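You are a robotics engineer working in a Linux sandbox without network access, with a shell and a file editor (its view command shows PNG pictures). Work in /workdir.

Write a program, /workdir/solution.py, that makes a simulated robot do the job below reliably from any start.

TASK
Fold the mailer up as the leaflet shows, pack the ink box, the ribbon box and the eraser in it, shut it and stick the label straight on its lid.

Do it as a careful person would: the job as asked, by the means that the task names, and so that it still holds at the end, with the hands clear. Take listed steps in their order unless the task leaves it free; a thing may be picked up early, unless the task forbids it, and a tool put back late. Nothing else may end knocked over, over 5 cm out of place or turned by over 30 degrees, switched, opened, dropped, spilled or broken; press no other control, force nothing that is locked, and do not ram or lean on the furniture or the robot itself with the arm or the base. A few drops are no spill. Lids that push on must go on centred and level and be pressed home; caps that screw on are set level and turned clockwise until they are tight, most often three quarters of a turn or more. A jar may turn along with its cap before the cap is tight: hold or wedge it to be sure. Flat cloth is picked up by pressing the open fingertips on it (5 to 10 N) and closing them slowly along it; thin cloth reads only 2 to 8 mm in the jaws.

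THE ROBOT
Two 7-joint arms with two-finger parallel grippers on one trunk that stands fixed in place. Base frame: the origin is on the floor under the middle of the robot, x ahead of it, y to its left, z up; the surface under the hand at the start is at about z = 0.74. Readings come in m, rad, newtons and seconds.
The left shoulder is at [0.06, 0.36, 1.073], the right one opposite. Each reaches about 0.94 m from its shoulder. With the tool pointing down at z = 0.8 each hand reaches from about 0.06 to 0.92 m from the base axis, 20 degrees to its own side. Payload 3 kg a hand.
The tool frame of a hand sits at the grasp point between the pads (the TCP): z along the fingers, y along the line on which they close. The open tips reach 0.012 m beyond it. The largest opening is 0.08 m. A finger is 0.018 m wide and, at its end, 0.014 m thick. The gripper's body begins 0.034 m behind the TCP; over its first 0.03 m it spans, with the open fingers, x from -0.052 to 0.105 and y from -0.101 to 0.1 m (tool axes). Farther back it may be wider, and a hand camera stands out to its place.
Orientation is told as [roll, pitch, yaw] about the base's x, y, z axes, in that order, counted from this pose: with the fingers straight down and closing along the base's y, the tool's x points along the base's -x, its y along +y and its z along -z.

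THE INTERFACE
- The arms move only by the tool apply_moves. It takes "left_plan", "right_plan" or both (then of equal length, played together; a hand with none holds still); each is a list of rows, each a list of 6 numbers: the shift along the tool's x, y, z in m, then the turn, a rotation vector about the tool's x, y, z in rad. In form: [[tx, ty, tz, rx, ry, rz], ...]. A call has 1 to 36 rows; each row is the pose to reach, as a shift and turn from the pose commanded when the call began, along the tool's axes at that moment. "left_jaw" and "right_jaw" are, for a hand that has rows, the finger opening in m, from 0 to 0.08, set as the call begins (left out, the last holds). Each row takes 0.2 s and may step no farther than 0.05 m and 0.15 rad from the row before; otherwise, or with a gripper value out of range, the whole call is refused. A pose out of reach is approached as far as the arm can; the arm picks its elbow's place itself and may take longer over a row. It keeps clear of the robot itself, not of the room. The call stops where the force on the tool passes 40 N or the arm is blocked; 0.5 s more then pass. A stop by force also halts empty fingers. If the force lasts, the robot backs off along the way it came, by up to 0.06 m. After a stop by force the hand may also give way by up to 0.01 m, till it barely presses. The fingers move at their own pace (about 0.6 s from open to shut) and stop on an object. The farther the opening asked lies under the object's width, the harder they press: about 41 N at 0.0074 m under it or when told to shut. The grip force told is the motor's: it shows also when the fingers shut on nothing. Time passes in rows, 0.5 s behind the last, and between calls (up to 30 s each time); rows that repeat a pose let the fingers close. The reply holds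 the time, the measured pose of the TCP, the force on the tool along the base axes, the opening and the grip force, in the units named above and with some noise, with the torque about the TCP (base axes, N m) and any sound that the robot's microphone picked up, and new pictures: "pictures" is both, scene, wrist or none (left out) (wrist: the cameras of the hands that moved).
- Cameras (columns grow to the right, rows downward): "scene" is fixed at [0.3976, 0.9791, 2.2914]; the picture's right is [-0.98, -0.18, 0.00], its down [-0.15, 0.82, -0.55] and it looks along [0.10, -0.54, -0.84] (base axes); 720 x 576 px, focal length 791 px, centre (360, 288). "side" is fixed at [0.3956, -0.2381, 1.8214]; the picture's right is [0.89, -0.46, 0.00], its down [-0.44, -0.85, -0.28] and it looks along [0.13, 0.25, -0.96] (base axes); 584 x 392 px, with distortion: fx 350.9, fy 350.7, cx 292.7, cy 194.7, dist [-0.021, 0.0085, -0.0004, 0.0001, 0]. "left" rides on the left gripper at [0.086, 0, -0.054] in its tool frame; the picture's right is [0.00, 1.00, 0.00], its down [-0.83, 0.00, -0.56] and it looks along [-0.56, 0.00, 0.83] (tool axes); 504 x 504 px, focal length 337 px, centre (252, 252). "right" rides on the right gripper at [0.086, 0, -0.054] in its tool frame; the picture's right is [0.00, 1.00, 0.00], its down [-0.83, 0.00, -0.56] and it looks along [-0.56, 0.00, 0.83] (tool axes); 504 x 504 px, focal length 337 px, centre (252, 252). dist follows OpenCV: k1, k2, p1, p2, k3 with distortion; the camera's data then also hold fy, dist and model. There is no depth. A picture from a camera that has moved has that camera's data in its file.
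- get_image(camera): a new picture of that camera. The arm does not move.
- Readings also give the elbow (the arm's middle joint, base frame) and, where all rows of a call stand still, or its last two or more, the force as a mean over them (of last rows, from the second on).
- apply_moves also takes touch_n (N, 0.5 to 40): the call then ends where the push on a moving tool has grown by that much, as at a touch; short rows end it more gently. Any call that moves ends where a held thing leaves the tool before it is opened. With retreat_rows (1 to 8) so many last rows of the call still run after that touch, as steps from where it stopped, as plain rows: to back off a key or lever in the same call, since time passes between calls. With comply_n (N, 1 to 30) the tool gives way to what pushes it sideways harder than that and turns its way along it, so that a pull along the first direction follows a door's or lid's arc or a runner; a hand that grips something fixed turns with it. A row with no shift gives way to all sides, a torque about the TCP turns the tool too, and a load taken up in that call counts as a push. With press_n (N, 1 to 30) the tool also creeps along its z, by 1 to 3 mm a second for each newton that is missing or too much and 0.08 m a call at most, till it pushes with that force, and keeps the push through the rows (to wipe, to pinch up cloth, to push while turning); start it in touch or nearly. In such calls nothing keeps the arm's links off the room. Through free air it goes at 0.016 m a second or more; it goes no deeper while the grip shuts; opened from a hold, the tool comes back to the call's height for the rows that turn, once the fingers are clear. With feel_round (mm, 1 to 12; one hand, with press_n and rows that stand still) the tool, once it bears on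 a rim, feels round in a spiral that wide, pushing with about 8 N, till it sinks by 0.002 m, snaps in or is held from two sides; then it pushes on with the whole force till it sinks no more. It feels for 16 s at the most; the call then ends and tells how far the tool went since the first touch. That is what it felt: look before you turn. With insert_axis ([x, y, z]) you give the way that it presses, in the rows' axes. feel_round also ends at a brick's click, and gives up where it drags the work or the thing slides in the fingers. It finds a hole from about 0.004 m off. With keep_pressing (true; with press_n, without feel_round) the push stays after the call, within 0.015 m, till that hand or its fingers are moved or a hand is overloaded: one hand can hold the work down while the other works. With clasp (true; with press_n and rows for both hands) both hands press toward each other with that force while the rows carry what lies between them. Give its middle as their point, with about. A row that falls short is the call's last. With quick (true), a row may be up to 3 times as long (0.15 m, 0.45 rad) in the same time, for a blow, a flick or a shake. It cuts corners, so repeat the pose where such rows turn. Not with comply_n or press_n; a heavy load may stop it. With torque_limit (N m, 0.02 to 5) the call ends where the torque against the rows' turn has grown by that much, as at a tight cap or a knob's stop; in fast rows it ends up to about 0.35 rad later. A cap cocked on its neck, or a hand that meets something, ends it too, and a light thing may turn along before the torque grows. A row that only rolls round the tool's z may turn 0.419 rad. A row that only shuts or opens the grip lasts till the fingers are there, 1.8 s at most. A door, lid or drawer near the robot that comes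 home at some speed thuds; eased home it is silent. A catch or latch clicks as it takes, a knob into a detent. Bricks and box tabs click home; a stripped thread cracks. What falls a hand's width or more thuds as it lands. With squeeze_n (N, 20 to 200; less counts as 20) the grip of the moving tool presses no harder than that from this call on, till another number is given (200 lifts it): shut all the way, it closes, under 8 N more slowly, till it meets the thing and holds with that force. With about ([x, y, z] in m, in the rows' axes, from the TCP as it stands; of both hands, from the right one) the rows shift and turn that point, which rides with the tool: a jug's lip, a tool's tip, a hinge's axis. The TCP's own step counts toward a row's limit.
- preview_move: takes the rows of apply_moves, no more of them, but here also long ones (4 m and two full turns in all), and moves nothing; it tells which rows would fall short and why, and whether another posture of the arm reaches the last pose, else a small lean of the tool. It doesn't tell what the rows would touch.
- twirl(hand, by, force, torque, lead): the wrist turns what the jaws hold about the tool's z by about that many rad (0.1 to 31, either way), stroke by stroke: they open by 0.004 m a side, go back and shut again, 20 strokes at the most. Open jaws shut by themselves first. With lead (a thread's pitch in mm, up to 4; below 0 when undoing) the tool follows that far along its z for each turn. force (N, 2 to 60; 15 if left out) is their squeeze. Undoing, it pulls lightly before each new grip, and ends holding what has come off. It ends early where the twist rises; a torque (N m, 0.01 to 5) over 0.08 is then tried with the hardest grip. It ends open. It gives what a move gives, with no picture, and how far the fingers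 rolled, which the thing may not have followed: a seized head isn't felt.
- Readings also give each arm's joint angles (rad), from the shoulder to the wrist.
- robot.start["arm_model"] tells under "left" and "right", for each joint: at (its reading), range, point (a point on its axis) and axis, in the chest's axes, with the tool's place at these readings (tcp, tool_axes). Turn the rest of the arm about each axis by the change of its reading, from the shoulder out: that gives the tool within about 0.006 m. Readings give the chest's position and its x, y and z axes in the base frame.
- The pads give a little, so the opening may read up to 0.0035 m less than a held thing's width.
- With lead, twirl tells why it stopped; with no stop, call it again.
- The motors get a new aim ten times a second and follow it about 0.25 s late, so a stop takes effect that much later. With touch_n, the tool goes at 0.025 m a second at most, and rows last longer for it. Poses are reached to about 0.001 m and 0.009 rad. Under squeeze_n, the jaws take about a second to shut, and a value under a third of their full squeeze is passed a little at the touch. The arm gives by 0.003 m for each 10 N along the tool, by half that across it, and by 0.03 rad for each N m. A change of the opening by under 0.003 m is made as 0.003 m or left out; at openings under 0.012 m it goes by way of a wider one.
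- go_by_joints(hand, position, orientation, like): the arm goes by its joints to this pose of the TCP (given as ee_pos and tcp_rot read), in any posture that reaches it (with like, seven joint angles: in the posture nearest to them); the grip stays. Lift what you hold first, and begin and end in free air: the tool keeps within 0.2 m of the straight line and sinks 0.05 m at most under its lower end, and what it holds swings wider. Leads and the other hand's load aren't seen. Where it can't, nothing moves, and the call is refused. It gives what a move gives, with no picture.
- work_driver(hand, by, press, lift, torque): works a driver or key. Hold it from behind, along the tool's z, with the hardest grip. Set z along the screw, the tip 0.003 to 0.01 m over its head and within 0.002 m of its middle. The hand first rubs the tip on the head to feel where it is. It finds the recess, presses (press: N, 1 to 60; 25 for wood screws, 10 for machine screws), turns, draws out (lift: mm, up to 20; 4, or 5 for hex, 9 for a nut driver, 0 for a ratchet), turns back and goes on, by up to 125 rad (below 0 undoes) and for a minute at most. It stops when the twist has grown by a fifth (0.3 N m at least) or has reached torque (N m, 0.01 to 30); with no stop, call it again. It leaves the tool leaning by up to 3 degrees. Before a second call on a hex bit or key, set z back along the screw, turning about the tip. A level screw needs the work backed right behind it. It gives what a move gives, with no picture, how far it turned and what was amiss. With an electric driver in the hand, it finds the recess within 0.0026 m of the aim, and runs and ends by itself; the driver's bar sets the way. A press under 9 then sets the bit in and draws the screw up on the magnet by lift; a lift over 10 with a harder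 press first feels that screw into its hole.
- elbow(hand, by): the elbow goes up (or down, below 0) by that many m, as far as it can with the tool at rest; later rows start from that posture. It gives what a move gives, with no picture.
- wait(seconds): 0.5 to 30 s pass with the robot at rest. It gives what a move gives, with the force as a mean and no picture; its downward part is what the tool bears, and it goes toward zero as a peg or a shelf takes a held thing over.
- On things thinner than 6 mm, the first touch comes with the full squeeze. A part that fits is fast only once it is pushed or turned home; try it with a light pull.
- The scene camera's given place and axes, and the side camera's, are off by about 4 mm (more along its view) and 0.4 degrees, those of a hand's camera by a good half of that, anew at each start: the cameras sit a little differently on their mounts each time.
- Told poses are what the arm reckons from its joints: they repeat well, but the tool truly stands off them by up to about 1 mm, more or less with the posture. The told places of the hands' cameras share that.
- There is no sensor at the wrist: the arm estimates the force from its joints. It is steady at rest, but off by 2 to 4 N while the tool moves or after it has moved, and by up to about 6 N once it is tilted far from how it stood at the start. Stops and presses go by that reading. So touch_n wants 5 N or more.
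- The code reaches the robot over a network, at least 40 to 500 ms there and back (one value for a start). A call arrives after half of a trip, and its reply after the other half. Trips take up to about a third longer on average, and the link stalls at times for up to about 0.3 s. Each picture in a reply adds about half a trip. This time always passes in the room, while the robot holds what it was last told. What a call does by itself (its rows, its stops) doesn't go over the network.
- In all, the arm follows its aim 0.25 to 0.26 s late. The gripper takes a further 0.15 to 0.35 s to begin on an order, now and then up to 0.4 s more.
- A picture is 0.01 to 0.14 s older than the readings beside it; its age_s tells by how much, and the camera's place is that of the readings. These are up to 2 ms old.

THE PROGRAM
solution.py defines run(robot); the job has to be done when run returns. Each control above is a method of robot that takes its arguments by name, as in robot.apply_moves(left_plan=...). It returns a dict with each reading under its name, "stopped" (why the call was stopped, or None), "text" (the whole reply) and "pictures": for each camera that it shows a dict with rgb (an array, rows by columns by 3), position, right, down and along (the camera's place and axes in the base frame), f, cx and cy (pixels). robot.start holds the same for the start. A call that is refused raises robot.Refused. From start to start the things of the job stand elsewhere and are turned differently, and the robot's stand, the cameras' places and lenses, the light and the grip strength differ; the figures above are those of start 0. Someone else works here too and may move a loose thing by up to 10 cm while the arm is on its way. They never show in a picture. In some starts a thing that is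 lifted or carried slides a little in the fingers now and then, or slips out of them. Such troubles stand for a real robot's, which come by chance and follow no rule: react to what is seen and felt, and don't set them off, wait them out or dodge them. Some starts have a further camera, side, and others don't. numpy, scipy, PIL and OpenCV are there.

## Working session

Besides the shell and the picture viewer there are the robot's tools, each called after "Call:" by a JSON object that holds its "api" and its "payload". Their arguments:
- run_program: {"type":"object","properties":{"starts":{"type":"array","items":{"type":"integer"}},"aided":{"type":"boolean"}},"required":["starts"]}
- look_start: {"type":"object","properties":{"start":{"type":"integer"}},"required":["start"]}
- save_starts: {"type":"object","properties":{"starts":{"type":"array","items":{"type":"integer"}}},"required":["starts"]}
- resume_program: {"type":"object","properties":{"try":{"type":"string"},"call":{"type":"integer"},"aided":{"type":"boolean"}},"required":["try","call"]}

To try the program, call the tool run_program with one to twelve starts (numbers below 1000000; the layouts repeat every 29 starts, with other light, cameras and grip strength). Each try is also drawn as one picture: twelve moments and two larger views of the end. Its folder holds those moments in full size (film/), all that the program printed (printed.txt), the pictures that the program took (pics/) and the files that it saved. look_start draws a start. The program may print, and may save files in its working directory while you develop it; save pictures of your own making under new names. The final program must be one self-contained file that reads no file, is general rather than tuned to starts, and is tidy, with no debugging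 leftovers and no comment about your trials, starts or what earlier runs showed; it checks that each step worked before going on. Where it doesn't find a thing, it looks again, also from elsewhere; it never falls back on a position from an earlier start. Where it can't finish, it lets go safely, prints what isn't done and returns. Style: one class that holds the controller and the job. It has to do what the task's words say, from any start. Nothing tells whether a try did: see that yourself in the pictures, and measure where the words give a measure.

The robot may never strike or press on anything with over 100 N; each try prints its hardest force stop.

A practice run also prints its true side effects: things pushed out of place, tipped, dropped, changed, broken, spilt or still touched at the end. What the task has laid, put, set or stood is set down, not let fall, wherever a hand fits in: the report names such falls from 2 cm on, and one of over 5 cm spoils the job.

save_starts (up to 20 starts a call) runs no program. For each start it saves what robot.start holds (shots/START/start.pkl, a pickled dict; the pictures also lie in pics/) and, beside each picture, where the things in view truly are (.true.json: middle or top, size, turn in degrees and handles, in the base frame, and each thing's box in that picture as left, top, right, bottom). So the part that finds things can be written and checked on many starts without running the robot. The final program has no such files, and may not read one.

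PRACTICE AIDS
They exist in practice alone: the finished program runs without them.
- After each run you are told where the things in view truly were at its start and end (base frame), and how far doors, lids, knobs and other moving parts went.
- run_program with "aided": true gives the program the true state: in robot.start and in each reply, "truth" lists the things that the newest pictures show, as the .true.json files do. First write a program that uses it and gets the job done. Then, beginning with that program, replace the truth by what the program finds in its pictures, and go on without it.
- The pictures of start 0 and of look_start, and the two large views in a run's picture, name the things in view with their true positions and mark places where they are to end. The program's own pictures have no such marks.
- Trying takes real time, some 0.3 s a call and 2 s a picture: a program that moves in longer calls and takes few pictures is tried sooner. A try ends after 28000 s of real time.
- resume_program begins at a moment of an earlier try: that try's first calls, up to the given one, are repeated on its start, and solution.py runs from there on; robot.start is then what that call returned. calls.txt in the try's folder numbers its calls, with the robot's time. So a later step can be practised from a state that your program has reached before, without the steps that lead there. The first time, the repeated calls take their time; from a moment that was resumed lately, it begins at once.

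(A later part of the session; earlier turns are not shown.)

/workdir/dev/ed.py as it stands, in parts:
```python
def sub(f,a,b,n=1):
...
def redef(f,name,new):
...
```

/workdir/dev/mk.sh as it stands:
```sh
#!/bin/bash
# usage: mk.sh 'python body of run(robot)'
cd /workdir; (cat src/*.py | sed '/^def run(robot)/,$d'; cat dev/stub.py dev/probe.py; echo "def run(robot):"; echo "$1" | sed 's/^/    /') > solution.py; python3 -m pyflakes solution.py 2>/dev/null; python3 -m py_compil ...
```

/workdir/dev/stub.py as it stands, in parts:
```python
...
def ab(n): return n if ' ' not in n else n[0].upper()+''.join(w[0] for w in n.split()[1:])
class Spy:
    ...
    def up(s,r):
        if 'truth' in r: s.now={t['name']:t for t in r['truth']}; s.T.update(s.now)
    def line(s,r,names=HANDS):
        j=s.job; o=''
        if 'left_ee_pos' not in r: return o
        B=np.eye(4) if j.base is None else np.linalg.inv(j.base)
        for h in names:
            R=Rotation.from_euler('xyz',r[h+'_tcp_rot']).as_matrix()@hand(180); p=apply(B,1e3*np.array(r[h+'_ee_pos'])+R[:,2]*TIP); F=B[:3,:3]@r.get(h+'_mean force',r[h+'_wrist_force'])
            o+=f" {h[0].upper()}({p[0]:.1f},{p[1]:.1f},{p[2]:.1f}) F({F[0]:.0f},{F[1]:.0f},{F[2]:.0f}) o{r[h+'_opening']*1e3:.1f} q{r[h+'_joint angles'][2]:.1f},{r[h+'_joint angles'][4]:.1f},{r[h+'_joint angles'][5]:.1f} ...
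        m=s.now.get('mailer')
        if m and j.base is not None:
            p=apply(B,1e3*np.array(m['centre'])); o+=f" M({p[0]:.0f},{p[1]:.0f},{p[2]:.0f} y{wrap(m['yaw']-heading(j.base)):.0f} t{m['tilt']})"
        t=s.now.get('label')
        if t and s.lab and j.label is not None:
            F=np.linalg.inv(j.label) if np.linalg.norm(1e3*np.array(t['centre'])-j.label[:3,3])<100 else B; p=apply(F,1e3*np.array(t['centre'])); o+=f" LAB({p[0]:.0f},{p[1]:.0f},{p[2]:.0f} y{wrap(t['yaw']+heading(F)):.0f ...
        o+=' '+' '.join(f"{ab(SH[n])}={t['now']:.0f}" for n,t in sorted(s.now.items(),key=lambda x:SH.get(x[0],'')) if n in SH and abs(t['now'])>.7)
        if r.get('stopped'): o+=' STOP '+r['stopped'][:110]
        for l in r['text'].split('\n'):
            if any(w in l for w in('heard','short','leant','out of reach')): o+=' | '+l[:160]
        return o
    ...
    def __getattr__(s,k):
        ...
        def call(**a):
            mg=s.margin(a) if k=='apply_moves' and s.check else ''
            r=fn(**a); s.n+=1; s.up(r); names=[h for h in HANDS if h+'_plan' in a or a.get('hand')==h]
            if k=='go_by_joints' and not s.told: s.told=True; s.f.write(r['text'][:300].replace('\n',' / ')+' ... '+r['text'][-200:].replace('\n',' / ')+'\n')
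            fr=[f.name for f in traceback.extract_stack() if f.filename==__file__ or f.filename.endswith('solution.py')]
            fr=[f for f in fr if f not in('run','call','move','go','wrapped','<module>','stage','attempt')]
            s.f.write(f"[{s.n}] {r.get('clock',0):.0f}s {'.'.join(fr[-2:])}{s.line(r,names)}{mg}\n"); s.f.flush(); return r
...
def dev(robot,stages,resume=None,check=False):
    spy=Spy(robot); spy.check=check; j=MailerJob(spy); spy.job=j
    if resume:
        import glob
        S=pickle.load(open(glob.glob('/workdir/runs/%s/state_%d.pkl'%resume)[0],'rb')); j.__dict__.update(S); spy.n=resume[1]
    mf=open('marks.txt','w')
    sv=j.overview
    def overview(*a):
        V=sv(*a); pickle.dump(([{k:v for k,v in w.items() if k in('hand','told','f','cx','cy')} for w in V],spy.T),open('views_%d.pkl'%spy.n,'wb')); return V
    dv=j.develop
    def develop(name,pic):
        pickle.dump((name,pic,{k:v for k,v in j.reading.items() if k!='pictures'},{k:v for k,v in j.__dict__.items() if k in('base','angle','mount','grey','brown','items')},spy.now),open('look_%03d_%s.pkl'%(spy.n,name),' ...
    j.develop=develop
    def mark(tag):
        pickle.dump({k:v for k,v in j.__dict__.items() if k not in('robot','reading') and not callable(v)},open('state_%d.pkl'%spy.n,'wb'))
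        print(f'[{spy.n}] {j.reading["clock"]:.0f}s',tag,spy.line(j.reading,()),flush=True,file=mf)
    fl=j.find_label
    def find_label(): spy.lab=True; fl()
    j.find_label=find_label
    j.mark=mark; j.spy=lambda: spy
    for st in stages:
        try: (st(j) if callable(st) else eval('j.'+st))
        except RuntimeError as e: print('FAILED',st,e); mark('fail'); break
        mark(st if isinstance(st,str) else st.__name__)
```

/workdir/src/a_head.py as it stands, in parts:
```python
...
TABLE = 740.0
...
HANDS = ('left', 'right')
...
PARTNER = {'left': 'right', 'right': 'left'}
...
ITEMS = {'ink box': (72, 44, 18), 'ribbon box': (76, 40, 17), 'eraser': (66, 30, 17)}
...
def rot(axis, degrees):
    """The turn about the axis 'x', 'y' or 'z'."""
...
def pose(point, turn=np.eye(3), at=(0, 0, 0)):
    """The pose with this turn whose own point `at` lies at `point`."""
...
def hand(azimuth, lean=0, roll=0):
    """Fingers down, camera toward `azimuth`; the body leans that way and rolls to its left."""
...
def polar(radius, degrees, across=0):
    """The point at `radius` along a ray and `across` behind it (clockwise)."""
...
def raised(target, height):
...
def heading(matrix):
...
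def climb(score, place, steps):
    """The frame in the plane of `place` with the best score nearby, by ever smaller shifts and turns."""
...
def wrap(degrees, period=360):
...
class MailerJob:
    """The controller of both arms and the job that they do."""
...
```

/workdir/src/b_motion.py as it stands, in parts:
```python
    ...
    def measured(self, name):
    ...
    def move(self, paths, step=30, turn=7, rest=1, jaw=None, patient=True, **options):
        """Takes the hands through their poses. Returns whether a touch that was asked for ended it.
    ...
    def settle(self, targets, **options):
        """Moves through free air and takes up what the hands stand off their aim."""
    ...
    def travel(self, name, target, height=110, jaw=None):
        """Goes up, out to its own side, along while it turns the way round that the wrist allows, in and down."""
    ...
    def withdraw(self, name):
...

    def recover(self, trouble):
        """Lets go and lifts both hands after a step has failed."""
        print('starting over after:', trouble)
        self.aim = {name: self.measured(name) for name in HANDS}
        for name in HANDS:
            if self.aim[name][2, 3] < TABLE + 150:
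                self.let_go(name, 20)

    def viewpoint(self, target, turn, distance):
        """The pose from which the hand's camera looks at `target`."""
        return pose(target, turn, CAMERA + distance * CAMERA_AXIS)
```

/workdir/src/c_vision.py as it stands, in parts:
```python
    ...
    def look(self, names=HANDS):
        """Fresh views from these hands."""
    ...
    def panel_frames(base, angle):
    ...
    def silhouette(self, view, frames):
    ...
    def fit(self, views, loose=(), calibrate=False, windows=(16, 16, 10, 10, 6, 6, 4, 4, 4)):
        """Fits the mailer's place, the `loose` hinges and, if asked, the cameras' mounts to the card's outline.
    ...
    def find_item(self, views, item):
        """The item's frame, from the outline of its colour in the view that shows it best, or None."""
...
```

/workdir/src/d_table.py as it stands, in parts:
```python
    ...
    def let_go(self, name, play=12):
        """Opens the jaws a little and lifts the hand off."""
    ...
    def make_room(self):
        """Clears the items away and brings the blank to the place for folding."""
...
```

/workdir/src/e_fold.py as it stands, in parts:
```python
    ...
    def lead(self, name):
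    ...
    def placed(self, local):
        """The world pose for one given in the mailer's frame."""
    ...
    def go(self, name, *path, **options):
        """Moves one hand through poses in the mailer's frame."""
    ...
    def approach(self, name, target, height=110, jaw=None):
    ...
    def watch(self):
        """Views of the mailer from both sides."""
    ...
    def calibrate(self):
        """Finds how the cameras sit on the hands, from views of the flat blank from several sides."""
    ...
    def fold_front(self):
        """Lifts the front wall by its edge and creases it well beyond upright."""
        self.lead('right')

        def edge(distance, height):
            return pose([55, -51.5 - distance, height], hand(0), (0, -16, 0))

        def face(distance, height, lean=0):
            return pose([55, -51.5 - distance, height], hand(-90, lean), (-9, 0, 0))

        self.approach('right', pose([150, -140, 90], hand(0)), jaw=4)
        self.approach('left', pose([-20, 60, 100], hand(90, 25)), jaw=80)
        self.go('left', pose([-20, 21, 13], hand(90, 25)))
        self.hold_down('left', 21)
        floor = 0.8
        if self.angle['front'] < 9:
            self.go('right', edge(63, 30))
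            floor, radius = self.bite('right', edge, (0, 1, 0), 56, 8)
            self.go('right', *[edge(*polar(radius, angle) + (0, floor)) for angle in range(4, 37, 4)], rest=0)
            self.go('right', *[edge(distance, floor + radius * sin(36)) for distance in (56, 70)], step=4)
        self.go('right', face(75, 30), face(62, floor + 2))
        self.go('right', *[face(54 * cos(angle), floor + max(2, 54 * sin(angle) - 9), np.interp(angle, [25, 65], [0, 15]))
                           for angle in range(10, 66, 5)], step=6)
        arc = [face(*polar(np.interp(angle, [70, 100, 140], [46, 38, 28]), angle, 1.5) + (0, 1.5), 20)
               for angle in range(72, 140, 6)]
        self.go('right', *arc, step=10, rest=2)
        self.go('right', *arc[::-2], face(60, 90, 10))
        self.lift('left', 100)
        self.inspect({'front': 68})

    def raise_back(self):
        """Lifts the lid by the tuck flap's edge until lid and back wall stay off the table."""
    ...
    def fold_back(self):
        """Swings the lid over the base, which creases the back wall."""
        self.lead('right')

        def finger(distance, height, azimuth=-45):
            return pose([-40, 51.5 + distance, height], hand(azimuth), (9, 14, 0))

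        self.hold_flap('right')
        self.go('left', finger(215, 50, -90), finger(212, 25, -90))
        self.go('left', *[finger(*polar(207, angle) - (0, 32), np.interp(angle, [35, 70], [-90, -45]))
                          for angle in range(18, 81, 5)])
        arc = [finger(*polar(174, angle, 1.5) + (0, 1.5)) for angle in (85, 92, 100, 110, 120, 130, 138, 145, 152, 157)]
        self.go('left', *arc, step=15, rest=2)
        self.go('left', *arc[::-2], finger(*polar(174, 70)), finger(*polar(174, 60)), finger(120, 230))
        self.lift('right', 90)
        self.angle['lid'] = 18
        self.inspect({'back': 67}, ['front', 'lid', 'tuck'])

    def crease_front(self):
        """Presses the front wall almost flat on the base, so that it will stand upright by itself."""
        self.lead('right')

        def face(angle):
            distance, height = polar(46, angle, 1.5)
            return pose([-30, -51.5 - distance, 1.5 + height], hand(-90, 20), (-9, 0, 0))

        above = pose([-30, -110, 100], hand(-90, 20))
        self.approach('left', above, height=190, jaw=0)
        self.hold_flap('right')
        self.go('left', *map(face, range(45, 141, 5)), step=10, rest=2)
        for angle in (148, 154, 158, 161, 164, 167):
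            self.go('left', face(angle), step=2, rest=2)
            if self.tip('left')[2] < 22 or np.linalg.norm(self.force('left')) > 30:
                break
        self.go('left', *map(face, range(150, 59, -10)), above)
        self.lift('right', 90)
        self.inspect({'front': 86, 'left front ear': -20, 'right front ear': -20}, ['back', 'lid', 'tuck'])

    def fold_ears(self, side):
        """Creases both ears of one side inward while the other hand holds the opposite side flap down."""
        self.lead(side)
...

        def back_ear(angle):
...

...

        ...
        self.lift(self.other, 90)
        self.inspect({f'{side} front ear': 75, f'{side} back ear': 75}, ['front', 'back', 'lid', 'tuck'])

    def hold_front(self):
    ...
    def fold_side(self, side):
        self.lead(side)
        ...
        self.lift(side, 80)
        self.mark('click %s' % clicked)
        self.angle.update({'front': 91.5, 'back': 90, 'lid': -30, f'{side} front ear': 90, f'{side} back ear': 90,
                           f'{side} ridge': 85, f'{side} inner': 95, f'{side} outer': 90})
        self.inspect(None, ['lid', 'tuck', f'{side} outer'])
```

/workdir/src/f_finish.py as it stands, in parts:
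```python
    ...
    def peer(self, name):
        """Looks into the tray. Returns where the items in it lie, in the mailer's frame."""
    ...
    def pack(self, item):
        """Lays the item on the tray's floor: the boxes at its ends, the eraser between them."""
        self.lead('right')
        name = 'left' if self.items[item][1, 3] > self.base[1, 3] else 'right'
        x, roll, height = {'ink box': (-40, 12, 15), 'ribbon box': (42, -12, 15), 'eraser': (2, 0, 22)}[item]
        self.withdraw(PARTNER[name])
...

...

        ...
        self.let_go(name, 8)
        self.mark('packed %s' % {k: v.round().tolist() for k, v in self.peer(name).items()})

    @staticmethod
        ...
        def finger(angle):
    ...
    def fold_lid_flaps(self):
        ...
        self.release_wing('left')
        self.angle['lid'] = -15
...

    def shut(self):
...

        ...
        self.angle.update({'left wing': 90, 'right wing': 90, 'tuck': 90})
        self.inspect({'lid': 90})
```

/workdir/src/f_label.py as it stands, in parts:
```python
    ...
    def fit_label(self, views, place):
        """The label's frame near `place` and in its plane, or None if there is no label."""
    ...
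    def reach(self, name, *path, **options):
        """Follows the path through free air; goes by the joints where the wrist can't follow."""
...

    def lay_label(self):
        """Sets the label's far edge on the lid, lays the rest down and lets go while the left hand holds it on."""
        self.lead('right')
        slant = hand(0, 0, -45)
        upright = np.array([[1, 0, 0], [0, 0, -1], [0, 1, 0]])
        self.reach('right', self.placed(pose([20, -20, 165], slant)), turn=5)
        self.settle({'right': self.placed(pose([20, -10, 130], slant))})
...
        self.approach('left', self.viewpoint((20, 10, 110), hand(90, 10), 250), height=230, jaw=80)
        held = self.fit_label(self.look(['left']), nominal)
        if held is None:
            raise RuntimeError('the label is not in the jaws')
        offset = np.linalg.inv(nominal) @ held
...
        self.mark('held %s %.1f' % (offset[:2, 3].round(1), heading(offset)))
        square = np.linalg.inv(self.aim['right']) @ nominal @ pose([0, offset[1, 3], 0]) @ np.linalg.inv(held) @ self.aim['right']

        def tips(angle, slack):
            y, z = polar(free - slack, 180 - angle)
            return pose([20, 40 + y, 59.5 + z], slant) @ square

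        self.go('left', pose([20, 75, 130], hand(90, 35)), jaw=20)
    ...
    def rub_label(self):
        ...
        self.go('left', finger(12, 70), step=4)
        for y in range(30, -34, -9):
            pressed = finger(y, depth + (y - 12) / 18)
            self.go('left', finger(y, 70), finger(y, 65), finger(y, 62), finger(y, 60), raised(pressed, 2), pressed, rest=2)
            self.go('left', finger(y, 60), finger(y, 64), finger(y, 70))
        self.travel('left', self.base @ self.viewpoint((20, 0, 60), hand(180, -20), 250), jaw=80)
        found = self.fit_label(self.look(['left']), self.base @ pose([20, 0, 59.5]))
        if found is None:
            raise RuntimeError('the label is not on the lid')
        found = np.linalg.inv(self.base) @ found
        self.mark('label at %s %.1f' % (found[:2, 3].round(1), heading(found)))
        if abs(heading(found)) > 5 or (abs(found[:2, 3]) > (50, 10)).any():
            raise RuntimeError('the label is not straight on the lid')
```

```bash
cd /workdir
cd dev; python3 - <<'E'
from ed import *
redef('e','inspect','''
    def inspect(self, expected, loose=(), rivals=None):
        """Looks at the mailer and measures its place and its `expected` and `loose` hinges. The expected hinges may
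        also be folded less, down to flat, or else stand as in one of the `rivals`. Returns the worst shortfall."""
        hinges = [*loose, *expected]
        rivals = rivals or [{hinge: guess} for hinge, angle in expected.items() for guess in np.linspace(0, angle, 8)]
        for attempt in range(3):
            self.angle.update(expected)
            views = self.watch()
            if attempt:
                self.base = climb(lambda place: self.overlap(views, place, {}), self.base, (20, 8, 3))
            self.fit(views, hinges, windows=(16, 16, 10, 10))
            for rival in rivals:
                doubt = 0.3 * sum(abs(angle - expected[hinge]) for hinge, angle in rival.items())
                if self.overlap(views, self.base, rival) - doubt > self.overlap(views, self.base, {}):
                    self.angle.update(rival)
            agreement = self.fit(views, hinges, windows=(10, 10, 6, 6, 4, 4, 4))
            self.mark('inspect %.2f ' % agreement + ' '.join('%s=%.0f' % (ab(h), self.angle[h]) for h in hinges) + ' |')
            if agreement > 0.6 - 0.1 * attempt:
                return max([angle - self.angle[hinge] for hinge, angle in expected.items()], default=0)
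        raise RuntimeError('the mailer does not look as it should')
''')
redef('c','overlap','''
    def overlap(self, views, place, angle):
        """How well the model covers the card in the views, were it in this place and these hinges changed."""
        frames = self.panel_frames(place, {**self.angle, **angle})
        return sum((2 * view['card'][self.silhouette(view, frames) & view['clear'] > 0] - 1).sum() for view in views)
''')
sub('e',"        self.inspect({'front': 68})\n","")
sub('e',"        self.inspect({'back': 67}, ['front', 'lid', 'tuck'])\n","")
sub('e',"        self.inspect({'front': 86, 'left front ear': -20, 'right front ear': -20}, ['back', 'lid', 'tuck'])\n","        self.angle.update({'left front ear': -20, 'right front ear': -20})\n")
sub('e',"        self.inspect({f'{side} front ear': 75, f'{side} back ear': 75}, ['front', 'back', 'lid', 'tuck'])\n","")
sub('e','''        self.mark('click %s' % clicked)
        self.angle.update({'front': 91.5, 'back': 90, 'lid': -30, f'{side} front ear': 90, f'{side} back ear': 90,
                           f'{side} ridge': 85, f'{side} inner': 95, f'{side} outer': 90})
        self.inspect(None, ['lid', 'tuck', f'{side} outer'])
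''','''        self.mark('click %s' % clicked)
        self.angle.update({'front': 91.5, 'back': 90, 'lid': -28, f'{side} front ear': 90, f'{side} back ear': 90,
                           f'{side} ridge': 88, f'{side} inner': 92})
''')
sub('e','''        """Swings the lid over the base, which creases the back wall."""
        self.lead('right')
''','''        """Swings the lid over the base, which creases the back wall."""
        self.raise_back()
''')
sub('f',"        self.inspect({'left wing': 95, 'right wing': 95, 'tuck': 58}, ['lid'])\n","")
sub('f',"        self.angle['lid'] = -15\n","        self.angle['lid'] = -12\n")
sub('f',"        self.inspect({'lid': 90})\n","")
sub('f','''        self.mark('packed %s' % {k: v.round().tolist() for k, v in self.peer(name).items()})
''','')
redef('f','peer','''
    def packed(self, item):
        """Looks into the tray for the item; where it isn't there, looks for it all over the table."""
        self.travel(self.packer(item), self.base @ self.viewpoint((0, 10, 0), hand(-90, -20), 310), height=200, jaw=80)
        views = self.look([self.packer(item)])
        self.fit(views, ['lid'])
        for shift in (0, 90, -90, None):
            found = self.find_item(views, item)
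            if found is not None:
                self.items[item] = found
                self.mark('%s at %s %.0f' % (item, (np.linalg.inv(self.base) @ found)[:2, 3].round(), heading(np.linalg.inv(self.base) @ found)))
                return (abs((np.linalg.inv(self.base) @ found)[:2, 3]) < (75, 40)).all()
            if shift is not None:
                views = self.overview(shift)
        raise RuntimeError(f'the {item} was not found')

    def packer(self, item):
        return 'left' if self.items[item][1, 3] > self.base[1, 3] else 'right'
''')
sub('f',"        name = 'left' if self.items[item][1, 3] > self.base[1, 3] else 'right'\n        x, roll","        name = self.packer(item)\n        x, roll")
sub('d',"        name = 'left' if self.items[item][1, 3] > self.base[1, 3] else 'right'\n","        name = self.packer(item)\n")
sub('f',"        self.travel(self.packer(item), self.base @ self.viewpoint((0, 10, 0), hand(-90, -20), 310), height=200, jaw=80)\n        views = self.look([self.packer(item)])\n","        name = self.packer(item)\n        self.withdraw(PARTNER[name])\n        self.travel(name, self.base @ self.viewpoint((0, 10, 0), hand(-90, -20), 310), height=210, jaw=80)\n        views = self.look([name])\n")
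sub('l','''        for y in range(30, -34, -9):
            pressed = finger(y, depth + (y - 12) / 18)
            self.go('left', finger(y, 70), finger(y, 65), finger(y, 62), finger(y, 60), raised(pressed, 2), pressed, rest=2)
''','''        for y in range(28, -34, -12):
            pressed = finger(y, depth + (y - 12) / 18)
            self.go('left', finger(y, 70), *[raised(pressed, rise) for rise in (11, 8, 7, 6, 5, 4, 3, 1.5, 0)], rest=2)
''')
sub('l','''        self.travel('left', self.base @ self.viewpoint((20, 0, 60), hand(180, -20), 250), jaw=80)
        found = self.fit_label(self.look(['left']), self.base @ pose([20, 0, 59.5]))
        if found is None:
            raise RuntimeError('the label is not on the lid')
        found = np.linalg.inv(self.base) @ found
        self.mark('label at %s %.1f' % (found[:2, 3].round(1), heading(found)))
        if abs(heading(found)) > 5 or (abs(found[:2, 3]) > (50, 10)).any():
            raise RuntimeError('the label is not straight on the lid')
''','''
    def labelled(self):
        """Whether the lid is shut and the label lies straight on it."""
        if self.inspect({'lid': 90}) > 8:
            return False
        self.withdraw('right')
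        self.travel('left', self.base @ self.viewpoint((20, 0, 60), hand(180, -20), 250), jaw=80)
        found = self.fit_label(self.look(['left']), self.base @ pose([20, 0, 59.5]))
        if found is None:
            return False
        found = np.linalg.inv(self.base) @ found
        self.mark('label at %s %.1f' % (found[:2, 3].round(1), heading(found)))
        return abs(heading(found)) < 5 and (abs(found[:2, 3]) < (50, 10)).all()
''')
sub('l','''    def lay_label(self):
        """Sets the label's far edge on the lid, lays the rest down and lets go while the left hand holds it on."""
        self.lead('right')
        slant = hand(0, 0, -45)
        upright = np.array([[1, 0, 0], [0, 0, -1], [0, 1, 0]])
        self.reach('right', self.placed(pose([20, -20, 165], slant)), turn=5)
        self.settle({'right': self.placed(pose([20, -10, 130], slant))})
        nominal = self.aim['right'] @ pose([0, 0, 31], upright)
        self.approach('left', self.viewpoint((20, 10, 110), hand(90, 10), 250), height=230, jaw=80)
        held = self.fit_label(self.look(['left']), nominal)
        if held is None:
            raise RuntimeError('the label is not in the jaws')
        offset = np.linalg.inv(nominal) @ held
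        free = 71 + offset[1, 3]
        self.mark('held %s %.1f' % (offset[:2, 3].round(1), heading(offset)))
        square = np.linalg.inv(self.aim['right']) @ nominal @ pose([0, offset[1, 3], 0]) @ np.linalg.inv(held) @ self.aim['right']

        def tips(angle, slack):
            y, z = polar(free - slack, 180 - angle)
            return pose([20, 40 + y, 59.5 + z], slant) @ square
''','''    def label_held(self):
        """Brings the right hand over the lid, where the left camera sees whether and how it holds the label."""
        self.lead('right')
        self.reach('right', self.placed(pose([20, -20, 165], hand(0, 0, -45))), turn=5)
        self.settle({'right': self.placed(pose([20, -10, 130], hand(0, 0, -45)))})
        self.approach('left', self.viewpoint((20, 10, 110), hand(90, 10), 250), height=230, jaw=80)
        held = self.fit_label(self.look(['left']), self.aim['right'] @ pose([0, 0, 28], rot('x', 90)))
        if held is not None:
            self.label = held
        return held is not None

    def lay_label(self):
        """Sets the label's far edge on the lid, lays the rest down and lets go while the left hand holds it on."""
        grip = np.linalg.inv(self.label) @ self.aim['right']
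        free = 40 - grip[1, 3]
        self.mark('held %s %.1f' % (grip[:2, 3].round(1), heading(grip)))

        def tips(angle, slack):
            y, z = polar(free - slack, 180 - angle)
            return pose([20, 40 + y, 59.5 + z], rot('x', -45), (0, grip[1, 3], 0)) @ grip
''')
redef('b','recover','''
    def recover(self, trouble):
        """Sets down what is carried, lets go and lifts both hands after a step has failed."""
        print('trouble:', trouble)
        self.aim = {name: self.measured(name) for name in HANDS}
        for name in HANDS:
            try:
                if self.reading[name + '_opening'] > 0.02 and self.jaw.get(name) == 0:
                    self.move({name: [raised(self.aim[name], TABLE + 5 - self.aim[name][2, 3])]}, step=5, touch_n=6)
                if self.aim[name][2, 3] < TABLE + 150:
                    self.let_go(name, 20)
            except RuntimeError as further:
                print('trouble:', further)
''')
open('../src/g_job.py','w').write('''
    # ---------------------------------------------------------------- the job

    def ensure(self, step, check, tries=4):
        """Does a step, and does it again until the check finds that it has worked."""
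        for _ in range(tries):
            try:
                step()
            except RuntimeError as trouble:
                self.recover(trouble)
            if check():
                return
        raise RuntimeError('the step did not work')

    def prepare(self):
        self.make_room()
        self.calibrate()

    def raise_walls(self):
        flaps = ['lid', 'tuck']
        self.ensure(self.fold_front, lambda: self.inspect({'front': 68}) < 20)
        self.ensure(self.fold_back, lambda: self.inspect({'back': 60}, ['front', *flaps]) < 15)
        self.ensure(self.crease_front, lambda: self.inspect({'front': 86}, ['back', *flaps, 'left front ear', 'right front ear']) < 7)

    def turn_ears_in(self):
        for side in HANDS:
            ears = {f'{side} front ear': 75, f'{side} back ear': 75}
            self.ensure(lambda: self.fold_ears(side), lambda: self.inspect(ears, ['front', 'back', 'lid', 'tuck']) < 14)

    def roll_sides(self):
        for side in ('right', 'left'):
            self.ensure(lambda: self.fold_side(side), lambda: self.inspect({f'{side} outer': 90}, ['lid', 'tuck']) < 8, tries=1)

    def pack_items(self):
        for item in ITEMS:
            self.ensure(lambda: self.pack(item), lambda: self.packed(item))
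        self.inspect({}, ['lid', 'tuck'])

    def shut_lid(self):
        self.ensure(self.fold_lid_flaps, lambda: self.inspect({'left wing': 95, 'right wing': 95, 'tuck': 54}, ['lid']) < 12)
        self.ensure(self.shut, lambda: self.inspect({'lid': 90}) < 10)

    def stick_label(self):
        self.ensure(self.peel_label, self.label_held)
        self.lay_label()
        self.ensure(self.rub_label, self.labelled, tries=2)

    def work(self):
        """Does the whole job, or as much of it as can be done."""
        steps = [self.prepare, self.raise_walls, self.turn_ears_in, self.roll_sides, self.pack_items, self.shut_lid,
                 self.stick_label]
        try:
            while steps:
                steps[0]()
                steps.pop(0)
            for name in HANDS:
                self.withdraw(name)
        except (RuntimeError, self.robot.Refused) as trouble:
            self.recover(trouble)
        print('not done: ' + ', '.join(step.__name__.replace('_', ' ') for step in steps) if steps else 'done')


def run(robot):
    MailerJob(robot).work()
''')
s=open('stub.py').read()
s=s.replace("""        if 'truth' in r: s.now={t['name']:t for t in r['truth']}; s.T.update(s.now)
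""","""        if 'truth' in r:
            s.now={t['name']:t for t in r['truth']}; s.moved=''
            for n in('mailer','label feeder',*ITEMS):
                if n in s.now and n in s.T:
                    d=1e3*(np.array(s.now[n]['centre'])-s.T[n]['centre'])
                    if np.linalg.norm(d)>(3 if n=='label feeder' else 14): s.moved+=f" MOVED {n} {d.round()} {wrap(s.now[n]['yaw']-s.T[n]['yaw']):.0f}"
            s.T.update(s.now)
""").replace("        if r.get('stopped'): o+=","        o+=getattr(s,'moved','')\n        if r.get('stopped'): o+=").replace("'stage','attempt')","'ensure','<lambda>','work')")
s=s.replace("    j.mark=mark; j.spy","""    en=j.ensure
    def ensure(*a,**k): en(*a,**k); mark('ok')
    j.ensure=ensure
    j.mark=mark; j.spy""")
open('stub.py','w').write(s)
E
cd ..; cat > dev/probe.py <<'E'
ALL=['prepare()','raise_walls()','turn_ears_in()','roll_sides()','pack_items()','shut_lid()','stick_label()']
E
python3 - <<'E'
import sys; sys.path.insert(0,'/workdir')
exec(open('/workdir/src/a_head.py').read().split('class MailerJob')[0])
print((hand(0,0,-45)@rot('x',90)).round(2), rot('x',-45).round(2))
E
dev/mk.sh 'dev(robot,["work()"])'
```

```text
[[ 1.    0.    0.  ]
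 [ 0.    0.71  0.71]
 [ 0.   -0.71  0.71]] [[ 1.    0.    0.  ]
 [ 0.    0.71  0.71]
 [ 0.   -0.71  0.71]]
```

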